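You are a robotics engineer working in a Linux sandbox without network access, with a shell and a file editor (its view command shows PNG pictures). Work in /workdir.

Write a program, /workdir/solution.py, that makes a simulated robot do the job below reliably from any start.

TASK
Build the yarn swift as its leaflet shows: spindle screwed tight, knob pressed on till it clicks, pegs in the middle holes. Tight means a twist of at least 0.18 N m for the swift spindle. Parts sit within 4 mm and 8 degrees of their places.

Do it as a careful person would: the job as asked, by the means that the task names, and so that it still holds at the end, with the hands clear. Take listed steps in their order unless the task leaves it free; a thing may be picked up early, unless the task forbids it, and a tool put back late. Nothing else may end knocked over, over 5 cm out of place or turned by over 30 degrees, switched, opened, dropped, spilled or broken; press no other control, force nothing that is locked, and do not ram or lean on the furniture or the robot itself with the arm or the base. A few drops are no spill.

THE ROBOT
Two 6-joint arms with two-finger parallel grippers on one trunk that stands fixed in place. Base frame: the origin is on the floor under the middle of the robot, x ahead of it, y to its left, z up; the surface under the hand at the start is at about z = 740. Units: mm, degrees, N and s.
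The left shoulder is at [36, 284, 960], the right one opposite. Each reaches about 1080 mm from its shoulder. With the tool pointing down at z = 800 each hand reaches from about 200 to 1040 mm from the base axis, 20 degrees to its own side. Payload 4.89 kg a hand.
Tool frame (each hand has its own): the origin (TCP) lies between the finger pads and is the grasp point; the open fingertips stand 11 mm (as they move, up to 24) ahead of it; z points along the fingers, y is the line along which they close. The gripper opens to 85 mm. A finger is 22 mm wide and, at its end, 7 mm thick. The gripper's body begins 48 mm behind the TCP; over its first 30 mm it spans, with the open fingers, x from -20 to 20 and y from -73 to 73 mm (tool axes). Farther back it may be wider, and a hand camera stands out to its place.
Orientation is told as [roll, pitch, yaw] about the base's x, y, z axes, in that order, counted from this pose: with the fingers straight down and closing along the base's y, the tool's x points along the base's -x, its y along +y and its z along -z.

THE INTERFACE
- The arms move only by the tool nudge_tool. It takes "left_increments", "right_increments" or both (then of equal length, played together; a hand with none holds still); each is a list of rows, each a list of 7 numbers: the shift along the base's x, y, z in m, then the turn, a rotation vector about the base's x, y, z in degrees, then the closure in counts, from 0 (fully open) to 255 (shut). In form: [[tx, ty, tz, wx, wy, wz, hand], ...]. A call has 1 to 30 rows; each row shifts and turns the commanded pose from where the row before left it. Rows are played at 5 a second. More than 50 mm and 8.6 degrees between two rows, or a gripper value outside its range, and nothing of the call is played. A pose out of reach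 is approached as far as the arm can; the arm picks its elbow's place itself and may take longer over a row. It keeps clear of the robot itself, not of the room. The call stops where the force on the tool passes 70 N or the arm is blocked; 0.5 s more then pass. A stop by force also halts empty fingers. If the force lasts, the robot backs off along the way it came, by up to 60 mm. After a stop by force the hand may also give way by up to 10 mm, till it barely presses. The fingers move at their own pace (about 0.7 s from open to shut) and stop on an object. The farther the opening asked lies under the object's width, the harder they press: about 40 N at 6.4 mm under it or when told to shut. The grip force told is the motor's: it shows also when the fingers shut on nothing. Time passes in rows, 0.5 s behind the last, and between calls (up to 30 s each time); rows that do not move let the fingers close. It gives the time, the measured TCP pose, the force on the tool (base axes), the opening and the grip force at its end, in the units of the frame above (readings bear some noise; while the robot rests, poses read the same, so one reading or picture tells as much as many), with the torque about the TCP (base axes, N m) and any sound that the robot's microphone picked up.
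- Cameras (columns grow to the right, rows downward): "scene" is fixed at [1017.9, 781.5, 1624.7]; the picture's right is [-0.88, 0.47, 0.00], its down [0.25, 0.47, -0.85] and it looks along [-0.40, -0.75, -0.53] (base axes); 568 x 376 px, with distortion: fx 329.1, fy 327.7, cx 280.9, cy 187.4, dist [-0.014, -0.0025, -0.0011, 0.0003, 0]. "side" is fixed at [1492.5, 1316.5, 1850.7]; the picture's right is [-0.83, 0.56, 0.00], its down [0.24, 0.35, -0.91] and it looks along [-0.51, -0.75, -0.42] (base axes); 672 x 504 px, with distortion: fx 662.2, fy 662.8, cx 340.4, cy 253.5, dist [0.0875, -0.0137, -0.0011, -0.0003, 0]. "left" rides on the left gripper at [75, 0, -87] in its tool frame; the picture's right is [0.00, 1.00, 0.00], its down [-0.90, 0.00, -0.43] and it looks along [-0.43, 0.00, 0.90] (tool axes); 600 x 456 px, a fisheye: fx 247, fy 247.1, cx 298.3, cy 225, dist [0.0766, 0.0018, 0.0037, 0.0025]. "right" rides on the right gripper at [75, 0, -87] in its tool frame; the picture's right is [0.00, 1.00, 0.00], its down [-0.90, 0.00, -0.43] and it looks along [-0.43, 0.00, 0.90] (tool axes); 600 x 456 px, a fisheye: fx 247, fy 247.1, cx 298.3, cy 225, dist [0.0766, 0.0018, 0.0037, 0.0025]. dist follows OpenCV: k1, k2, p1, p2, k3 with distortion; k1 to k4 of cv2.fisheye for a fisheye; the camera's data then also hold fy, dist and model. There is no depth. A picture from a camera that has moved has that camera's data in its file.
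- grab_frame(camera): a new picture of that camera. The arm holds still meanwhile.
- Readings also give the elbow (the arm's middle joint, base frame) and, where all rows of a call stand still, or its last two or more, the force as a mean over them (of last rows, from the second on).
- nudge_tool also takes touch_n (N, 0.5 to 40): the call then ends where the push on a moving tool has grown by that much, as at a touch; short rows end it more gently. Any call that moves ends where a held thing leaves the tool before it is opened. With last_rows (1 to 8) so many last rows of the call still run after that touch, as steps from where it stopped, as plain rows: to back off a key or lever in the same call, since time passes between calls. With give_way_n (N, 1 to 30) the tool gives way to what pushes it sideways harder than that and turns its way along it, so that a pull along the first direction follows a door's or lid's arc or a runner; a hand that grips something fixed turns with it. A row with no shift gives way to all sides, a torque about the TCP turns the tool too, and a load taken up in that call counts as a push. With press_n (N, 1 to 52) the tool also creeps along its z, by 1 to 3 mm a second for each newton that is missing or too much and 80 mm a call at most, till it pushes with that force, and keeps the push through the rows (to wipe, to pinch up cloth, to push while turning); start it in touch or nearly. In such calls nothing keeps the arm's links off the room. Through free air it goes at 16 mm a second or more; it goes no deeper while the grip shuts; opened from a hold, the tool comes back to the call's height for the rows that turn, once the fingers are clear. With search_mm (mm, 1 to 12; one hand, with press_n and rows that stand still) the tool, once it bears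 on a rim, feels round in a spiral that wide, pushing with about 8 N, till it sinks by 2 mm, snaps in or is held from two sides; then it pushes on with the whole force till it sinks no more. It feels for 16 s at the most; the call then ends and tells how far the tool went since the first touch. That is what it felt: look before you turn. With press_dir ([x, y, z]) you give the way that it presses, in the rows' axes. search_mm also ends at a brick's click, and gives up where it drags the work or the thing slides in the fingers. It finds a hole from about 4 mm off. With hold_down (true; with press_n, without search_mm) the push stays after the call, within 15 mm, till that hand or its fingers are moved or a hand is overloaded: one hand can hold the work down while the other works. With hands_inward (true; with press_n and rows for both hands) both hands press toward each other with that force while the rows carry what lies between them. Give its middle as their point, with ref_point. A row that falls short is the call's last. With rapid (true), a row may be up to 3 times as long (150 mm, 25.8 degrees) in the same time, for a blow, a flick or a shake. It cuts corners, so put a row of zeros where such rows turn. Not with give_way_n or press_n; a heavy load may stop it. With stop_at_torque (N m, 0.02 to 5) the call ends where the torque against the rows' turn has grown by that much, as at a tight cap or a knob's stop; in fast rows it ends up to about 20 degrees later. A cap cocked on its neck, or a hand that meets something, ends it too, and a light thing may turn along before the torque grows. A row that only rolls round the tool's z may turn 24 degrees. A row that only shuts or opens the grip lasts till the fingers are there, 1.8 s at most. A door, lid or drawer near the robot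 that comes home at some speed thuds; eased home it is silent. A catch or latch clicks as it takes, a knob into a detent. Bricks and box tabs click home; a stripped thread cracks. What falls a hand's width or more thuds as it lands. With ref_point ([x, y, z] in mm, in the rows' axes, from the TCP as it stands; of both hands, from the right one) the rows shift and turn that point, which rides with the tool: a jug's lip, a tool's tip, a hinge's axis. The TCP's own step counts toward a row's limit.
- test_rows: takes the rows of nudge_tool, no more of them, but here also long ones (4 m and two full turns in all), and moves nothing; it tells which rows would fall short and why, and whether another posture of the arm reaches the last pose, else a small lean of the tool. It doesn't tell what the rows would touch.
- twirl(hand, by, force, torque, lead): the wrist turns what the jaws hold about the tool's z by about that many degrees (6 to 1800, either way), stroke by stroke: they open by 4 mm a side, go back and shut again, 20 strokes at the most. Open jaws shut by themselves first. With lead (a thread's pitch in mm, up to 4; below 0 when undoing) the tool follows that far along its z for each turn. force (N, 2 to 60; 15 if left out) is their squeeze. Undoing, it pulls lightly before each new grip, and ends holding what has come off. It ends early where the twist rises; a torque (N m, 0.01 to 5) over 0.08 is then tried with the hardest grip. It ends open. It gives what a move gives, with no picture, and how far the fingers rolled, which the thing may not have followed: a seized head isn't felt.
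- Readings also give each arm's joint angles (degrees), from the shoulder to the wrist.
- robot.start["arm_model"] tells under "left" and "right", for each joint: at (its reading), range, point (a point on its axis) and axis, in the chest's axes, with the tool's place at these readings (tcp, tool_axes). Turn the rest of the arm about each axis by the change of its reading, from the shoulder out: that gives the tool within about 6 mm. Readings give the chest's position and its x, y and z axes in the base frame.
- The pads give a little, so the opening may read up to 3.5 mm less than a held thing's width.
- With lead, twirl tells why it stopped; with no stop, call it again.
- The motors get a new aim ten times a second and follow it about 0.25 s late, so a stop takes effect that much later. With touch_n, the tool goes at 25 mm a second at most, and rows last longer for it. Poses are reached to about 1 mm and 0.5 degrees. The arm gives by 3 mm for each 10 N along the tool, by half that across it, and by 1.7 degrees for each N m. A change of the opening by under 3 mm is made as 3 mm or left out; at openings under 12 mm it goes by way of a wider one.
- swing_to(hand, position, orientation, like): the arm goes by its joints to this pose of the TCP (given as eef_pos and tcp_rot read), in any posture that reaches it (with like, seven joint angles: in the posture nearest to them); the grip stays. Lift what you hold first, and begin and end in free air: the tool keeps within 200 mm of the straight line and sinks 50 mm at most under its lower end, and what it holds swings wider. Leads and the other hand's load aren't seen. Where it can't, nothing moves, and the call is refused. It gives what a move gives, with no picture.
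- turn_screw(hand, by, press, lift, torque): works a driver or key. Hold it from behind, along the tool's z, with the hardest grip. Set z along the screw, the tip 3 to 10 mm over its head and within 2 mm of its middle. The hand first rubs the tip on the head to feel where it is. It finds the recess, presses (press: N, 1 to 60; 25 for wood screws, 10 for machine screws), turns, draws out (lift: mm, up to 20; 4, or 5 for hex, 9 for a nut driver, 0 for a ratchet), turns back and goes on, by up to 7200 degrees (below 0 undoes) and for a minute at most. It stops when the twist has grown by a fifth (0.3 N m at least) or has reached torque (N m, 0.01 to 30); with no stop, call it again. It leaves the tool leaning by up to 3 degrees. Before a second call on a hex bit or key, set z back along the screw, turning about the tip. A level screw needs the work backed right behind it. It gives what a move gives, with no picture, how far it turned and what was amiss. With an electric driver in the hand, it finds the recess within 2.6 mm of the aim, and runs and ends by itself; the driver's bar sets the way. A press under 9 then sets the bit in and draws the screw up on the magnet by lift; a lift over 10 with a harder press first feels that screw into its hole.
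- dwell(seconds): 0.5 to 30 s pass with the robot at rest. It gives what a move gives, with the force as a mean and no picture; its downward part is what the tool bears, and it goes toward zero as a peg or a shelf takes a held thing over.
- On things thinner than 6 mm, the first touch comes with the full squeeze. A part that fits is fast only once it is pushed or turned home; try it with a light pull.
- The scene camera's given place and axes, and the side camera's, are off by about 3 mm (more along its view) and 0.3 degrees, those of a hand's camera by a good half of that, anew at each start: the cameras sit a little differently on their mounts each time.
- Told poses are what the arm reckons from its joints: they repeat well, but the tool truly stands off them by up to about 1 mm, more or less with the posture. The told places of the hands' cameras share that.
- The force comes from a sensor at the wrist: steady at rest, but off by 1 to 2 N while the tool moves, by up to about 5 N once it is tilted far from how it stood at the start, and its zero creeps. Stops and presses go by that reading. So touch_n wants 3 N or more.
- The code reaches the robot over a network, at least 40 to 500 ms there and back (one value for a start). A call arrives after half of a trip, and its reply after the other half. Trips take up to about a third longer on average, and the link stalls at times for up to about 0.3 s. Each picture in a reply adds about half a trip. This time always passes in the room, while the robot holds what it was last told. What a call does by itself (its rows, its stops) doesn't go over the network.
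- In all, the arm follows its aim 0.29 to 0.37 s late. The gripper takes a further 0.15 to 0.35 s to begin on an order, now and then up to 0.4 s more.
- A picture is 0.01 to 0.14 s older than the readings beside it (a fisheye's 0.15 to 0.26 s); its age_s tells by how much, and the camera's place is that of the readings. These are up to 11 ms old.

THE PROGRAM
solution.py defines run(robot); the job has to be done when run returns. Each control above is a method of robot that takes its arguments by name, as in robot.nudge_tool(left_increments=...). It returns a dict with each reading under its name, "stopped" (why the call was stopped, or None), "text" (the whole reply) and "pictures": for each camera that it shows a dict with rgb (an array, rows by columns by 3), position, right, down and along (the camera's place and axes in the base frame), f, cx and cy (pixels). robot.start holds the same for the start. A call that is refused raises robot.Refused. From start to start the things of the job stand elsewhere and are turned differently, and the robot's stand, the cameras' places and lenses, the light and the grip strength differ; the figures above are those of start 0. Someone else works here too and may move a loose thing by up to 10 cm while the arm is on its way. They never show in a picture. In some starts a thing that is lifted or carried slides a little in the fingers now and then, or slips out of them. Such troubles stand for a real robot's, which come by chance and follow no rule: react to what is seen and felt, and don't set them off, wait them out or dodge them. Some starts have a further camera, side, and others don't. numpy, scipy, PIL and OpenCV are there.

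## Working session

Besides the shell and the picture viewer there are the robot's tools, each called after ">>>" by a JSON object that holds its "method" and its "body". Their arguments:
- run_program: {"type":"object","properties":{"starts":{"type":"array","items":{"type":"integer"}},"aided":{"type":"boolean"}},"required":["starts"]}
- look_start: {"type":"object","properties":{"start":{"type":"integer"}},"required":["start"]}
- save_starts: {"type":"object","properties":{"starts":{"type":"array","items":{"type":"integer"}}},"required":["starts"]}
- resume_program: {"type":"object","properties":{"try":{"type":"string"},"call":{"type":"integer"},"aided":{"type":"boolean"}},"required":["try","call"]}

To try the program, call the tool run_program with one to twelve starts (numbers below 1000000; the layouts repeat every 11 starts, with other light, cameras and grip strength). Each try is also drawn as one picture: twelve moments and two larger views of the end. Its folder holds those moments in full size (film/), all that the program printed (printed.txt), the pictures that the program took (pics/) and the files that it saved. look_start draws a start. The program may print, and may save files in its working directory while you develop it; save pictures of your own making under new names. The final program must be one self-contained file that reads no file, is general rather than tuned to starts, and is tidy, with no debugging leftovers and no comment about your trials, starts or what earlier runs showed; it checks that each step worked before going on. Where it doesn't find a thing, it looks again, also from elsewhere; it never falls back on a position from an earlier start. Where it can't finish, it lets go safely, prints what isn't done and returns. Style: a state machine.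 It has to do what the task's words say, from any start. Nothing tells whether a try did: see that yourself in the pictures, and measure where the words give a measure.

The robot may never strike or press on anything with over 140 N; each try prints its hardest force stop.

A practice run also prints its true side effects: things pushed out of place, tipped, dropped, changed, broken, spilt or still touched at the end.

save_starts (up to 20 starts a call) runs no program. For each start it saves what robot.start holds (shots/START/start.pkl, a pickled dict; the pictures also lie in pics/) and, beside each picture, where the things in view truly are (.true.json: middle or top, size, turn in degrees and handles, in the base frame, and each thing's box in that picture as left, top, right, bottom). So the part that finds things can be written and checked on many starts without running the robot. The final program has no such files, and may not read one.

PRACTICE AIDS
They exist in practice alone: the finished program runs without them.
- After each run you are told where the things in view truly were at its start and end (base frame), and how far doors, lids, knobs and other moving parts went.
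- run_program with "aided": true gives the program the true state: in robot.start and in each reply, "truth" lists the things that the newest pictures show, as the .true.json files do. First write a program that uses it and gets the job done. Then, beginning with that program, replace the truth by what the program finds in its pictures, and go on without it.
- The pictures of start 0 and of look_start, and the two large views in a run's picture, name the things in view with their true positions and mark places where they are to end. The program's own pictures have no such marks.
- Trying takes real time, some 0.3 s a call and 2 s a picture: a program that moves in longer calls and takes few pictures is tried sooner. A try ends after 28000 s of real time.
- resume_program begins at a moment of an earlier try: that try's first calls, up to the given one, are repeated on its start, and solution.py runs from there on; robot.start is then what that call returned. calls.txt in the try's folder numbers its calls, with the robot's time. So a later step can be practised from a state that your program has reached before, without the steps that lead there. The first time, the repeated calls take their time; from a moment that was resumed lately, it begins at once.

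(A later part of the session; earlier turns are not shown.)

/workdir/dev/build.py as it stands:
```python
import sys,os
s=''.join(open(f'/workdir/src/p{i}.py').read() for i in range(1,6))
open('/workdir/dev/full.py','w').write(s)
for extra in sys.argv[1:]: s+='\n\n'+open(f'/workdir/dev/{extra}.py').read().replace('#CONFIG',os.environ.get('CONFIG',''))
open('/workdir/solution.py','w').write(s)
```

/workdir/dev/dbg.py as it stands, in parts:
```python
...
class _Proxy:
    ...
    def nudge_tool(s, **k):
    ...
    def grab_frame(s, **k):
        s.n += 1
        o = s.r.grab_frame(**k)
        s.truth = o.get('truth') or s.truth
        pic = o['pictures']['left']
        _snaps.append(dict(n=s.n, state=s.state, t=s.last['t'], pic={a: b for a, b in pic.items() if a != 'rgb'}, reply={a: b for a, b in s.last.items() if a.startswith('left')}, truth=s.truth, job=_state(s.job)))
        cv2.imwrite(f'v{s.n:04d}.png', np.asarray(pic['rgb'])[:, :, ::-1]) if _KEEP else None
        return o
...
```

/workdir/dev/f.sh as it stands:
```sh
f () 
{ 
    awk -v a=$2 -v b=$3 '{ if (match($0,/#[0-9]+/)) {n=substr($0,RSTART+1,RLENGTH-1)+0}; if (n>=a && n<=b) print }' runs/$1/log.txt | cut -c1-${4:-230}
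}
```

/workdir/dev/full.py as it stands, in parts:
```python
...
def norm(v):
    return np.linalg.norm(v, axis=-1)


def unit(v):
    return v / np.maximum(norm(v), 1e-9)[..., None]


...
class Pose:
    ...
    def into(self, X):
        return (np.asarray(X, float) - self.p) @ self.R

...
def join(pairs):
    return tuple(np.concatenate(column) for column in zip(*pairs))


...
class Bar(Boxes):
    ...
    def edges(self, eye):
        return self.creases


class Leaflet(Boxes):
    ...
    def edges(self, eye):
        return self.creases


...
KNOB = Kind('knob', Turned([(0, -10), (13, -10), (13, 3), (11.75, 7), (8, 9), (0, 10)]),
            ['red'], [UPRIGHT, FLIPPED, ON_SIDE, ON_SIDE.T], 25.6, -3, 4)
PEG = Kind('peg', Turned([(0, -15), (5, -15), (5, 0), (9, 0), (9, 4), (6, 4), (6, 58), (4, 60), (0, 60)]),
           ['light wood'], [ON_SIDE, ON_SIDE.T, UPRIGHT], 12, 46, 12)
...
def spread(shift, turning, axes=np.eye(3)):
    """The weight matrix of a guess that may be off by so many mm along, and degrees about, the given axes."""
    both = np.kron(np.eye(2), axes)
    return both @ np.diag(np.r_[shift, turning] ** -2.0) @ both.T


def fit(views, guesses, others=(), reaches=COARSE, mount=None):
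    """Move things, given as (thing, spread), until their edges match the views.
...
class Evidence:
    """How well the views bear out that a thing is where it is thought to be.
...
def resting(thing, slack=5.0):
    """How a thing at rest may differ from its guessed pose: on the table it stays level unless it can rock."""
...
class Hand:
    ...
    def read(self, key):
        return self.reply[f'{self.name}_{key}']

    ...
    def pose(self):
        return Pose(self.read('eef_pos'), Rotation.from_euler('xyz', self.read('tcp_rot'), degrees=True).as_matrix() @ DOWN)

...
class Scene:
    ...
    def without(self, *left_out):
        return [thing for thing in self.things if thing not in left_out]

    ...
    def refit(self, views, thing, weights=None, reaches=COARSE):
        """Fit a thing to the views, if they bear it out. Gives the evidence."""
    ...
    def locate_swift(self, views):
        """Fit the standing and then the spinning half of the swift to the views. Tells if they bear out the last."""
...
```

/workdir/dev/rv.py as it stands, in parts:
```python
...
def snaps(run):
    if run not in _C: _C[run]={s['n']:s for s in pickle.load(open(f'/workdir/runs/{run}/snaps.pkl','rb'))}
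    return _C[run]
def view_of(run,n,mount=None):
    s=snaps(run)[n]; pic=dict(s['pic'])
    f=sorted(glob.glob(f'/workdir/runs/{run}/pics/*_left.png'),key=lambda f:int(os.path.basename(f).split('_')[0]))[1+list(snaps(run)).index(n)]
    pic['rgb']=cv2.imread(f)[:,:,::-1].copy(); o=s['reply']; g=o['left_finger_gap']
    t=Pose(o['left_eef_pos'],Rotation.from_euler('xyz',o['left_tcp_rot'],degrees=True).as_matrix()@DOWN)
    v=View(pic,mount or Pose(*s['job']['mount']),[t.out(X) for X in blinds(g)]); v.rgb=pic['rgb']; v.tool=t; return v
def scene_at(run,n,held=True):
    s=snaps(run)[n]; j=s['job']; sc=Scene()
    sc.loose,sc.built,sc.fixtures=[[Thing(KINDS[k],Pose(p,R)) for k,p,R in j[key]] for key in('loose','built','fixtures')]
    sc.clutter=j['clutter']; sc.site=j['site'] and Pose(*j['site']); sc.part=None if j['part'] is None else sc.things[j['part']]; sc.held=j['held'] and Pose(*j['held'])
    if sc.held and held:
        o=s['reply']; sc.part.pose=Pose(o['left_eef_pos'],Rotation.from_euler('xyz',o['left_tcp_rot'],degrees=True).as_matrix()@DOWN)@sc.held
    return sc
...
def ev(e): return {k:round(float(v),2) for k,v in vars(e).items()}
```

View /tmp/m.png

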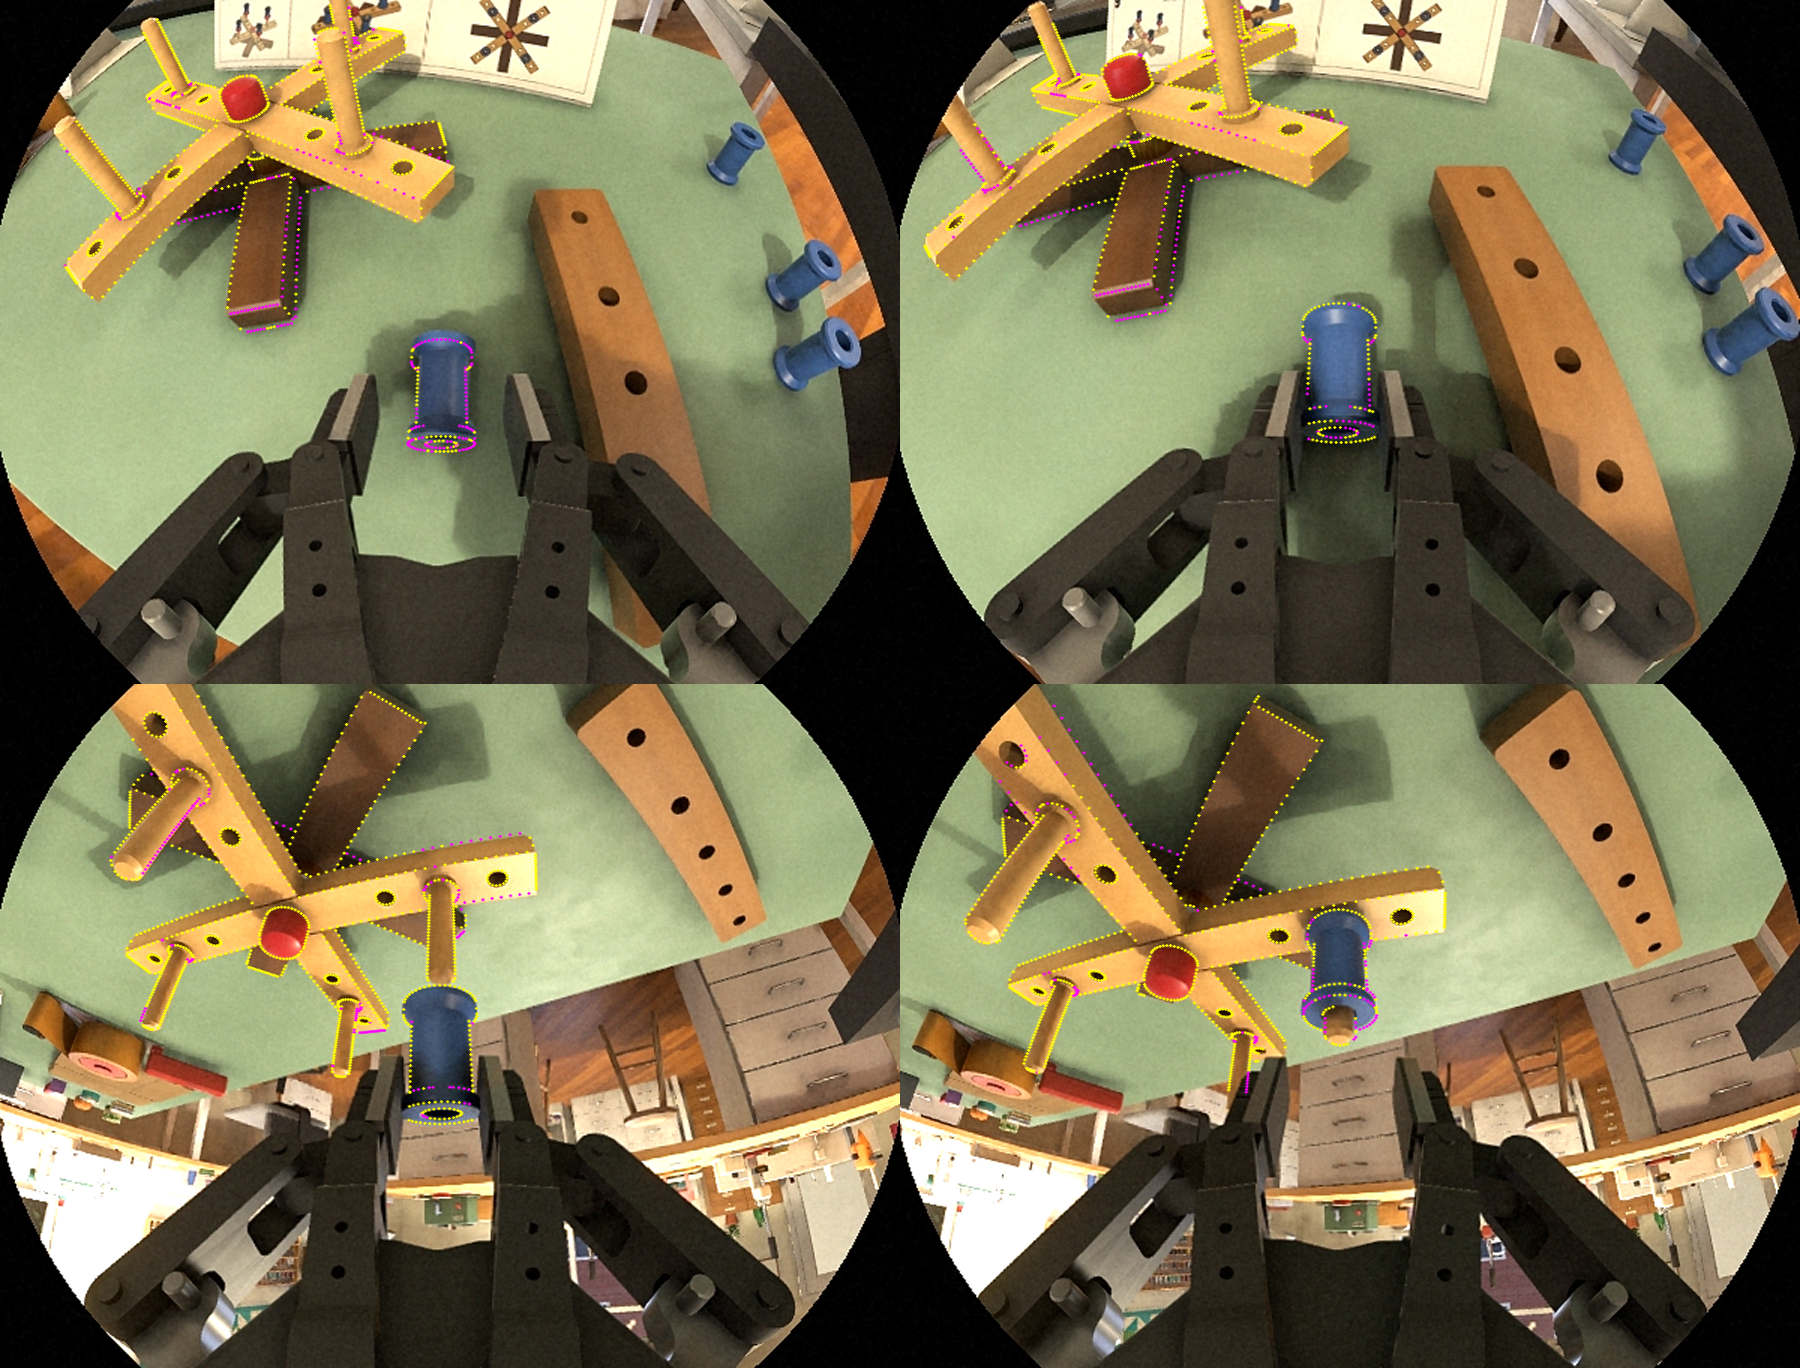

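```bash
cd /workdir; . dev/f.sh; f 021_start4 630 691 170 | grep -v "swift lower foot" | grep -v "refit roller.*err \[ *-\?[01]\.[0-9]* *-\?[01]\.[0-9]* *-\?[01]"; cat > /tmp/a.py <<'E'
exec(open('/workdir/dev/rv.py').read())
run='021_start4'
for n,s in snaps(run).items():
    if n>600: print(n,s['state'],[(x['centre'],x['tilt']) for x in s['truth'] if x['name']=='swift peg'])
E
OMP_NUM_THREADS=1 python3 /tmp/a.py
```

```text
#631 t=1260.0 align roller
      swift lower arm [670.4  13.6 792. ] yaw 72.0 d [-0.7 -0.  -0.2] w [ 0.3 -0.4  0.3] edges 0.97  err [-0.6 -0.4  0. ] yaw -0.0 ttilt 0
      refit peg [697.3  99.5 799.9] d [-0.6 -0.4 -0. ] w [-0. -0.  0.] shown 0.6 col 0.83 bare 0.00 edges 0.59 votes 44  err [-0.5 -0.8  0.4] ttilt 0
#633 t=1261.4 lower roller
      #637 1270.8 {'touch_n': 5} p [697.6  99.7 851.2] F [-0.9, -0.1, -0.7] M [0.01, -0.17, 0.0] gap 27.6 | 
      high [ 0.2  0.3 -4.5]
#637 t=1270.8 release roller
      swift lower arm [670.   13.8 792.2] yaw 70.5 d [-0.4  0.1  0.2] w [-0.1 -0.  -1.5] edges 0.94  err [-1.  -0.2  0.2] yaw -0.5 ttilt 0
#641 t=1275.7 count_in roller
#641 t=1275.7 choose roller
#641 t=1275.7 examine roller
#645 t=1284.0 plan roller
      FIT [305.1  68.2 762.5] -> [754.8 -16.6 826.5] spare 16 lean 0 roll -8
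#645 t=1284.0 pick roller
      #652 1297.7 {'touch_n': 6} p [304.8  67.9 790.7] F [-1.5, 0.0, -0.2] M [0.0, -0.25, 0.01] gap 46.0 | 
      gap 29.6 held [-0.4 -0.3 28.5]
#656 t=1302.6 carry roller
#658 t=1314.6 align roller
      swift lower arm [670.3  14.2 792.2] yaw 70.4 d [ 0.3  0.4 -0.1] w [-0.6  0.4 -0. ] edges 0.92  err [-0.7  0.2  0.2] yaw -0.6 ttilt 0
      refit peg [754.1 -15.  799.9] d [-0.2  0.2 -0. ] w [ 0. -0. -0.] shown 0.5 col 0.77 bare 0.00 edges 0.66 votes 36  err [-0.4 -0.3 -0.6] ttilt 0
#660 t=1315.9 lower roller
      #662 1322.6 {'touch_n': 5} p [755.7 -14.7 850.7] F [-1.7, 0.1, -0.1] M [-0.02, -0.22, 0.0] gap 29.6 | 
      high [ 0.1  0.3 -4.3]
#662 t=1322.6 release roller
      swift lower arm [670.1  14.2 792.1] yaw 70.9 d [-0.1 -0.  -0.1] w [ 0.5 -0.3  0.5] edges 0.81  err [0.1 0.2 0.1] yaw -0.1 ttilt 0
#666 t=1327.4 count_in roller
#666 t=1327.4 choose roller
#666 t=1327.4 examine roller
#670 t=1335.8 plan roller
      FIT [300.5   8.7 762.5] -> [640.3 -71.1 826.5] spare 16 lean 0 roll 13
#670 t=1335.8 pick roller
      #677 1348.5 {'touch_n': 6} p [300.6   8.8 790.8] F [-0.6, -0.8, -0.2] M [0.09, -0.12, 0.01] gap 46.0 | 
      gap 29.1 held [-0.2 -0.6 28.5]
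#681 t=1353.1 carry roller
#683 t=1363.8 align roller
      swift lower arm [670.2  14.5 792.2] yaw 70.7 d [0.1 0.3 0.1] w [-0.5  0.6 -0.2] edges 0.78  err [0.2 0.5 0.2] yaw -0.3 ttilt 0
      refit peg [640.2 -71.  801.3] d [0. 0. 0.] w [ 0. -0. -0.] shown 0.5 col 0.65 bare 0.05 edges 0.00 votes -52 BAD err [-16.5  55.2  75.8] ttilt 93
#685 t=1365.2 lower roller
      #687 1372.1 {'touch_n': 5} p [641.4 -69.7 851. ] F [-0.5, -0.7, 0.6] M [0.08, -0.09, 0.01] gap 29.1 | 
      high [ 0.9  0.  -4. ]
#687 t=1372.1 release roller
      swift lower arm [670.5  14.6 792.2] yaw 70.8 d [ 0.3  0.2 -0. ] w [ 0.3 -0.   0.1] edges 0.60  err [0.5 0.6 0.2] yaw -0.2 ttilt 0
      refit roller [639.9 -69.8 826.4] d [-1.2  0.6 -0.1] w [-0.5 -0.8 -0. ] shown 0.8 col 0.97 bare 0.00 edges 0.76 votes 88  err [-2.1 -0.8  4.4] ttilt 0
#691 t=1377.0 count_in roller
#691 t=1377.0 choose roller
#691 t=1377.0 inspect roller
      swift lower arm [670.3  14.1 791.9] yaw 70.7 d [-0.2 -0.5 -0.3] w [-0.  -0.3 -0.1] edges 0.85  err [ 0.3  0.1 -0.1] yaw -0.3 ttilt 0
      refit roller [641.3 -69.5 825.8] d [ 0.7  1.3 -0.7] w [-0.3  0.2  0. ] shown 2.3 col 0.99 bare 0.00 edges 0.74 votes 211  err [-0.7 -0.5  3.8] ttilt 0
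602 pick [([756.0, -13.0, 822.0], 0), ([698.0, 100.0, 822.0], 0), ([585.0, 42.0, 822.0], 0), ([642.0, -71.0, 822.0], 0)]
606 align [([756.0, -13.0, 822.0], 0), ([698.0, 100.0, 822.0], 0), ([585.0, 42.0, 822.0], 0), ([642.0, -71.0, 822.0], 0)]
613 release [([756.0, -13.0, 823.0], 0), ([698.0, 100.0, 822.0], 0), ([585.0, 42.0, 822.0], 0), ([643.0, -71.0, 822.0], 0)]
617 examine [([756.0, -13.0, 823.0], 0), ([698.0, 100.0, 822.0], 0), ([585.0, 42.0, 822.0], 0), ([643.0, -71.0, 822.0], 0)]
621 pick [([756.0, -13.0, 823.0], 0), ([698.0, 100.0, 822.0], 0), ([585.0, 42.0, 822.0], 0), ([643.0, -71.0, 822.0], 0)]
629 pick [([756.0, -13.0, 823.0], 0), ([698.0, 100.0, 822.0], 0), ([585.0, 42.0, 822.0], 0), ([643.0, -71.0, 822.0], 0)]
633 align [([756.0, -13.0, 823.0], 0), ([698.0, 100.0, 822.0], 0), ([585.0, 42.0, 822.0], 0), ([643.0, -71.0, 822.0], 0)]
641 release [([755.0, -15.0, 823.0], 0), ([700.0, 99.0, 822.0], 0), ([585.0, 44.0, 822.0], 0), ([657.0, -126.0, 748.0], 93)]
645 examine [([755.0, -15.0, 823.0], 0), ([700.0, 99.0, 822.0], 0), ([585.0, 44.0, 822.0], 0), ([657.0, -126.0, 748.0], 93)]
649 pick [([755.0, -15.0, 823.0], 0), ([700.0, 99.0, 822.0], 0), ([585.0, 44.0, 822.0], 0), ([657.0, -126.0, 748.0], 93)]
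656 pick [([755.0, -15.0, 823.0], 0), ([700.0, 99.0, 822.0], 0), ([585.0, 44.0, 822.0], 0), ([657.0, -126.0, 748.0], 93)]
660 align [([755.0, -15.0, 823.0], 0), ([700.0, 99.0, 822.0], 0), ([585.0, 44.0, 822.0], 0), ([657.0, -126.0, 748.0], 93)]
666 release [([756.0, -15.0, 822.0], 0), ([699.0, 99.0, 822.0], 0), ([585.0, 44.0, 822.0], 0), ([657.0, -126.0, 748.0], 93)]
670 examine [([756.0, -15.0, 822.0], 0), ([699.0, 99.0, 822.0], 0), ([585.0, 44.0, 822.0], 0), ([657.0, -126.0, 748.0], 93)]
674 pick [([756.0, -15.0, 822.0], 0), ([699.0, 99.0, 822.0], 0), ([585.0, 44.0, 822.0], 0), ([657.0, -126.0, 748.0], 93)]
681 pick [([756.0, -15.0, 822.0], 0), ([699.0, 99.0, 822.0], 0), ([585.0, 44.0, 822.0], 0), ([657.0, -126.0, 748.0], 93)]
685 align [([756.0, -15.0, 822.0], 0), ([699.0, 99.0, 822.0], 0), ([585.0, 44.0, 822.0], 0), ([657.0, -126.0, 748.0], 93)]
691 release [([756.0, -15.0, 822.0], 0), ([699.0, 99.0, 822.0], 0), ([585.0, 44.0, 822.0], 0), ([657.0, -126.0, 748.0], 93)]
695 inspect [([756.0, -15.0, 822.0], 0), ([699.0, 99.0, 822.0], 0), ([585.0, 44.0, 822.0], 0), ([657.0, -126.0, 748.0], 93)]
698 inspect [([756.0, -15.0, 822.0], 0), ([699.0, 99.0, 822.0], 0), ([585.0, 44.0, 822.0], 0), ([657.0, -126.0, 748.0], 93)]
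701 inspect [([756.0, -15.0, 822.0], 0), ([699.0, 99.0, 822.0], 0), ([585.0, 44.0, 822.0], 0), ([657.0, -126.0, 748.0], 93)]
```

```bash
cd /workdir; sed -n 631,642p runs/021_start4/calls.txt; cat > solution.py <<'E'
def run(robot):
    def show(tag, o):
        print(tag, o['t'], o['left_eef_pos'], o['left_force'], o['left_finger_gap'], [(x['centre'], x['tilt']) for x in o.get('truth') or [] if x['name'] in ('swift peg', 'swift arm')], [l for l in o['text'].split('\n') if 'heard' in l])
    show('start', robot.start)
    c = 255 * (1 - 38.6 / 85.3)
    show('open', robot.nudge_tool(left_increments=[[0, 0, 0, 0, 0, 0, c]] * 2))
    for i in range(3):
        show('up', robot.nudge_tool(left_increments=[[0, 0, 0.015, 0, 0, 0, c]]))
    show('look', robot.grab_frame(camera='left'))
E
```

```text
631 1260.0 s nudge_tool
632 1261.4 s nudge_tool
633 1261.9 s grab_frame
634 1263.7 s nudge_tool
635 1265.0 s nudge_tool
636 1266.3 s nudge_tool
637 1270.8 s nudge_tool
638 1272.7 s nudge_tool
639 1274.4 s nudge_tool
640 1275.7 s nudge_tool
641 1276.2 s grab_frame
642 1280.4 s nudge_tool
```

>>> {"method": "resume_program", "body": {"try": "021_start4", "call": 637, "aided": true}}

```text
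start 4: the program crashed; ended at 1278 s after 5 calls; force stops 0; side effects: none; picture: runs/022_start4/film.png
truly, at the start (base frame, mm): lower swift foot middle [671.0, 17.0, 750.0], turned 113.0 degrees; upper swift foot middle [819.0, 139.0, 750.0], turned -78.0 degrees; bearing washer middle [319.0, 193.0, 744.0], turned -125.0 degrees; swift arm middle [902.0, 51.0, 748.0], turned -87.0 degrees; swift arm middle [978.0, 2.0, 748.0], turned -85.0 degrees; swift peg middle [397.0, 199.0, 788.0], turned -159.0 degrees; yarn roller middle [531.0, 144.0, 762.0], turned -158.0 degrees; swift peg middle [413.0, 157.0, 788.0], turned -159.0 degrees; yarn roller middle [333.0, -107.0, 762.0], turned -53.0 degrees; swift peg middle [430.0, 115.0, 788.0], turned -159.0 degrees; yarn roller middle [301.0, 9.0, 762.0], turned -86.0 degrees; swift peg middle [446.0, 73.0, 788.0], turned -159.0 degrees; yarn roller middle [305.0, 68.0, 762.0], turned -178.0 degrees; swift spindle middle [409.0, -97.0, 755.0], turned -8.0 degrees; swift knob middle [680.0, 239.0, 750.0], turned -30.0 degrees; yarn swift leaflet middle [662.0, -250.0, 873.0], turned 178.0 degrees
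truly, at the end (base frame, mm): lower swift foot middle [671.0, 14.0, 750.0], turned 115.0 degrees; upper swift foot middle [670.0, 15.0, 750.0], turned -155.0 degrees; bearing washer middle [670.0, 14.0, 780.0], turned -123.0 degrees; swift arm middle [671.0, 14.0, 792.0], turned -109.0 degrees; swift arm middle [670.0, 14.0, 792.0], turned -19.0 degrees; swift peg middle [755.0, -15.0, 823.0], turned -172.0 degrees; yarn roller middle [585.0, 44.0, 826.0], turned 82.0 degrees; swift peg middle [700.0, 99.0, 822.0], turned -169.0 degrees; yarn roller middle [700.0, 99.0, 826.0], turned -38.0 degrees; swift peg middle [585.0, 44.0, 822.0], turned -145.0 degrees; yarn roller middle [301.0, 9.0, 762.0], turned -86.0 degrees; swift peg middle [657.0, -126.0, 748.0], turned 175.0 degrees; yarn roller middle [305.0, 68.0, 762.0], turned -178.0 degrees; swift spindle middle [671.0, 14.0, 777.0], turned -52.0 degrees; swift knob middle [671.0, 14.0, 812.0], turned -43.0 degrees; peg block middle [431.0, 110.0, 753.0], turned -159.0 degrees
start 1270.8 [697.4, 99.6, 851.3] [-0.9, -0.1, -0.7] 27.6 [([671.0, 15.0, 792.0], 3), ([670.0, 14.0, 792.0], 177), ([755.0, -13.0, 824.0], 4), ([700.0, 100.0, 819.0], 1), ([586.0, 46.0, 822.0], 3), ([650.0, -43.0, 825.0], 70)] []
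open 1272.7 [697.5, 99.6, 851.2] [-1.0, -0.1, -0.7] 38.5 [([671.0, 14.0, 792.0], 0), ([670.0, 14.0, 792.0], 180), ([755.0, -15.0, 823.0], 0), ([700.0, 99.0, 822.0], 0), ([585.0, 44.0, 822.0], 0), ([657.0, -126.0, 748.0], 93)] []
up 1274.0 [697.6, 99.8, 866.9] [-1.1, -0.4, -0.4] 38.5 [([671.0, 14.0, 792.0], 0), ([670.0, 14.0, 792.0], 180), ([755.0, -15.0, 823.0], 0), ([700.0, 99.0, 822.0], 0), ([585.0, 44.0, 822.0], 0), ([657.0, -126.0, 748.0], 93)] []
up 1275.5 [697.5, 99.9, 881.0] [-1.5, -0.2, -1.2] 38.5 [([671.0, 14.0, 792.0], 0), ([670.0, 14.0, 792.0], 180), ([755.0, -15.0, 823.0], 0), ([700.0, 99.0, 822.0], 0), ([585.0, 44.0, 822.0], 0), ([657.0, -126.0, 748.0], 93)] []
up 1276.9 [697.3, 99.6, 896.7] [-1.5, 0.1, -1.1] 38.5 [([671.0, 14.0, 792.0], 0), ([670.0, 14.0, 792.0], 180), ([755.0, -15.0, 823.0], 0), ([700.0, 99.0, 822.0], 0), ([585.0, 44.0, 822.0], 0), ([657.0, -126.0, 748.0], 93)] []
Traceback (most recent call last):
  File "solution.py", line 9, in run
    show('look', robot.grab_frame(camera='left'))
    ~~~~^^^^^^^^^^^^^^^^^^^^^^^^^^^^^^^^^^^^^^^^^
  File "solution.py", line 3, in show
    print(tag, o['t'], o['left_eef_pos'], o['left_force'], o['left_finger_gap'], [(x['centre'], x['tilt']) for x in o.get('truth') or [] if x['name'] in ('swift peg', 'swift arm')], [l for l in o['text'].split('\n') if 'heard' in l])
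               ~^^^^^
KeyError: 't'
```

```bash
cd /workdir; python3 dev/build.py; wc -l src/*.py; cat > /tmp/a.py <<'E'
exec(open('/workdir/dev/rv.py').read())
run='021_start8'
for n in (64,90):
    v=view_of(run,n); sc=scene_at(run,n); p=sc.part; p0=p.pose
    fit([v],[(p,resting(p))],sc.without(p)); print(p.pose.p-p0.p,ev(Evidence([v],p,sc.things)))
    X,g,off,st=v.edges(p,sc.without(p),2); L=p.pose.into(X); m=np.abs(unit(g[:,:2])@p.pose.R[:2,0])>.7
    print(np.c_[L[m],off[m],st[m],norm(g[m])])
E
OMP_NUM_THREADS=1 python3 /tmp/a.py | head -50; . dev/f.sh; f 021_start4 259 266 200 | grep -v refit;  f 021_start6 376 384 200 | grep -v refit
```

```text
  320 src/p1.py
  300 src/p2.py
  225 src/p3.py
  369 src/p4.py
  448 src/p5.py
 1662 total
[ 0.  -0.8  0.6] {'shown': 0.88, 'colour': 0.91, 'bare': 0.0, 'edges': 0.96, 'votes': 112.0, 'good': 1.0}
[[-120.   -13.5  -10.     0.9    1.     1.3]
 [-120.   -11.4  -10.     0.8    1.     1.3]
 [-120.    -9.3  -10.     0.8    1.     1.3]
 [-120.    -7.3  -10.     0.9    1.     1.3]
 [-120.    -5.2  -10.     0.9    1.     1.3]
 [-120.    -3.1  -10.     0.9    1.     1.3]
 [-120.    -1.   -10.     0.9    1.     1.3]
 [-120.     1.   -10.     0.9    1.     1.3]
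 [-120.     3.1  -10.     1.     0.9    1.3]
 [-120.     5.2  -10.     1.     0.8    1.3]
 [-120.     7.2  -10.     1.     0.9    1.3]
 [-120.     9.3  -10.     1.     0.9    1.3]
 [-120.    11.4  -10.     0.8    0.9    1.3]
 [-120.    13.5  -10.     0.8    0.9    1.3]
 [   4.2    0.8  -10.    -0.5    1.     1.9]
 [   3.6    2.4  -10.    -0.3    1.     1.9]
 [  -3.6    2.4  -10.     0.2    1.     1.9]
 [  -4.2    0.8  -10.     0.2    1.     1.8]
 [  -4.2   -0.8  -10.     0.1    1.     1.8]
 [  -3.6   -2.4  -10.    -0.1    1.     1.9]
 [   3.6   -2.4  -10.    -0.4    1.     1.9]
 [   4.2   -0.8  -10.    -0.4    1.     1.9]]
[-0.3 -0.5  0.6] {'shown': 0.88, 'colour': 0.91, 'bare': 0.0, 'edges': 0.35, 'votes': 84.0, 'good': 0.0}
[[-120.   -13.5  -10.     1.4    1.     1.3]
 [-120.   -11.4  -10.     1.4    1.     1.3]
 [-120.    -9.3  -10.     1.4    1.     1.3]
 [-120.    -7.2  -10.     1.4    1.     1.3]
 [-120.    -5.2  -10.     1.4    1.     1.3]
 [-120.    -3.1  -10.     1.4    1.     1.3]
 [-120.    -1.   -10.     1.4    1.     1.3]
 [-120.     1.   -10.     1.4    1.     1.3]
 [-120.     3.1  -10.     1.4    1.     1.3]
 [-120.     5.2  -10.     1.4    1.     1.3]
 [-120.     7.2  -10.     1.5    0.9    1.3]
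 [-120.     9.3  -10.     1.4    1.     1.3]
 [-120.    11.4  -10.     1.4    1.     1.3]
 [-120.    13.5  -10.     1.4    1.     1.3]
 [   4.2    0.8  -10.    -0.3    1.     1.9]
 [   3.6    2.4  -10.    -0.3    1.     1.9]
 [  -3.6    2.4  -10.     0.1    0.7    1.8]
 [  -4.2    0.8  -10.    -0.1    1.     1.8]
 [  -4.2   -0.8  -10.    -0.2    1.     1.8]
 [  -3.6   -2.4  -10.    -0.2    1.     1.8]
 [   3.6   -2.4  -10.    -0.3    1.     1.9]
 [   4.2   -0.8  -10.    -0.3    1.     1.9]]
#259 t=551.4 lower lower arm
      #264 559.6 {'touch_n': 5} p [686.   51.4 828.2] F [-0.6, 1.0, -1.8] M [0.01, -0.16, -0.02] gap 28.1 | stopped in row 6 (left hand): the force on the tool changed by as much as was asked; the com
      #265 561.4 {'press_n': 6} p [686.   51.6 820.3] F [-0.8, 0.0, -1.2] M [-0.01, -0.14, 0.01] gap 28.1 | 
      #266 579.7 {'press_n': 10, 'search_mm': 3.5} p [686.1  50.7 810.6] F [0.7, 6.8, 5.7] M [-0.03, -0.04, -0.09] gap 28.1 | the left tool went since the first touch: [-0.4, -0.7, -0.5]
      high [ 0.8 -1.1 -0. ]
#266 t=579.7 release lower arm
      swift lower foot [670.3  14.7 750. ] yaw 115.2 d [-0.3 -1.   0. ] w [-0.   0.   2.6] edges 0.74  err [-0.7 -0.3 -0. ] yaw 0.2 ttilt 0
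#376 t=646.7 lower upper arm
      #378 650.3 {'touch_n': 5} p [700.4 -97.5 818.7] F [-0.7, -0.1, -0.3] M [0.0, -0.01, -0.01] gap 28.1 | stopped in row 7 (left hand): the force on the tool changed by as much as was asked; the com
      #379 651.7 {'press_n': 6} p [700.6 -96.7 814.3] F [-1.2, -0.1, 0.3] M [-0.03, 0.04, 0.0] gap 28.1 | 
      #380 669.3 {'press_n': 10, 'search_mm': 3.5} p [701.6 -97.1 808. ] F [-1.5, 3.3, 8.4] M [-0.05, 0.25, -0.13] gap 28.1 | the left tool went since the first touch: [0.6, -0.2, -1.8]
      high [ 0.8  1.2 -1.9]
#380 t=669.3 release upper arm
      swift lower foot [ 661.7 -109.2  749.7] yaw 62.4 d [1.1 1.4 0. ] w [-0.   0.  -0.2] edges 0.52  err [-1.3 -1.2 -0.3] yaw 0.4 ttilt 0
      swift lower arm [ 661.8 -108.3  791.9] yaw 106.8 d [0.6 1.4 0. ] w [-0.4 -0.1 -1.2] edges 0.76  err [-1.2 -0.3 -0.1] yaw -0.2 ttilt 0
```

```bash
cd /workdir; for r in runs/019* runs/020* runs/021*; do awk '/^#/{st=$3" "$4} st=="align roller" && /refit peg/{match($0,/edges [0-9.]+/); printf "%s ", substr($0,RSTART+6,4)} st=="release peg" && /refit peg/{match($0,/edges [0-9.]+/); printf "(%s) ", substr($0,RSTART+6,4)} END{print ""}' $r/log.txt; done; cat > /tmp/a.py <<'E'
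exec(open('/workdir/dev/rv.py').read())
for run in ['019_start4','020_start0','020_start1','020_start3','020_start5','020_start7','021_start4']:
    ns=[n for n,s in snaps(run).items() if s['state']=='inspect'][-3:]
    vs=[view_of(run,n) for n in ns]; sc=scene_at(run,ns[-1]); sc.locate_swift(vs)
    out=[]
    for t in sc.built:
        if t.kind in (PEG,KNOB):
            e=sc.refit(vs,t,spread((2,2,.3),(1,1,2))); out.append(f"{t.kind.name} s{e.shown:.1f} c{e.colour:.2f} e{e.edges:.2f} v{e.votes}")
    print(run,' | '.join(out))
E
OMP_NUM_THREADS=1 python3 /tmp/a.py
```

```text
(0.74) (0.74) (0.51) (0.50) 0.38 0.72 0.59 0.47 
(0.32) (0.74) (0.54) (0.69) 0.81 0.57 0.75 0.55 
(0.50) (0.58) (0.49) (0.58) 0.43 0.37 0.48 0.16 
(0.81) (0.78) (0.80) 
(0.54) (0.53) (0.47) (0.77) 0.57 0.36 0.62 0.36 
(0.58) (0.72) (0.81) (0.49) 0.70 0.62 0.71 0.69 
(0.72) (0.60) (0.63) (0.67) 0.47 0.26 0.39 0.41 

(0.69) (0.61) (0.68) (0.70) 0.61 0.59 0.66 0.00 


019_start4 knob s3.0 c0.99 e0.90 v136 | peg s0.4 c0.79 e0.89 v50 | peg s0.1 c0.86 e0.96 v54 | peg s0.0 c0.84 e0.94 v48 | peg s0.1 c0.83 e0.96 v54
020_start0 knob s3.0 c0.99 e0.87 v133 | peg s0.1 c0.84 e0.91 v45 | peg s0.1 c0.63 e0.96 v55 | peg s0.1 c0.88 e0.96 v54 | peg s0.1 c0.66 e0.95 v51
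020_start1 knob s3.0 c1.00 e0.95 v144 | peg s0.1 c0.71 e0.93 v46 | peg s0.1 c0.82 e0.95 v48 | peg s0.1 c0.84 e0.96 v48 | peg s0.1 c0.81 e0.92 v53
020_start3 knob s3.0 c0.99 e0.90 v139 | peg s0.1 c0.84 e0.95 v47 | peg s0.0 c0.00 e0.96 v49 | peg s0.4 c0.80 e0.85 v48 | peg s0.1 c0.77 e0.81 v38
020_start5 knob s3.0 c0.99 e0.90 v132 | peg s0.1 c0.86 e0.96 v53 | peg s0.1 c0.64 e0.90 v48 | peg s0.1 c0.90 e0.96 v51 | peg s0.1 c0.88 e0.96 v51
020_start7 knob s3.0 c0.99 e0.86 v122 | peg s0.0 c0.00 e0.91 v44 | peg s0.1 c0.81 e0.95 v55 | peg s0.1 c0.77 e0.77 v34 | peg s0.1 c0.83 e0.96 v54
021_start4 knob s3.0 c0.99 e0.91 v137 | peg s0.4 c0.00 e0.36 v2 | peg s0.1 c0.91 e0.92 v51 | peg s0.1 c0.80 e0.94 v53 | peg s0.1 c0.87 e0.96 v53
```

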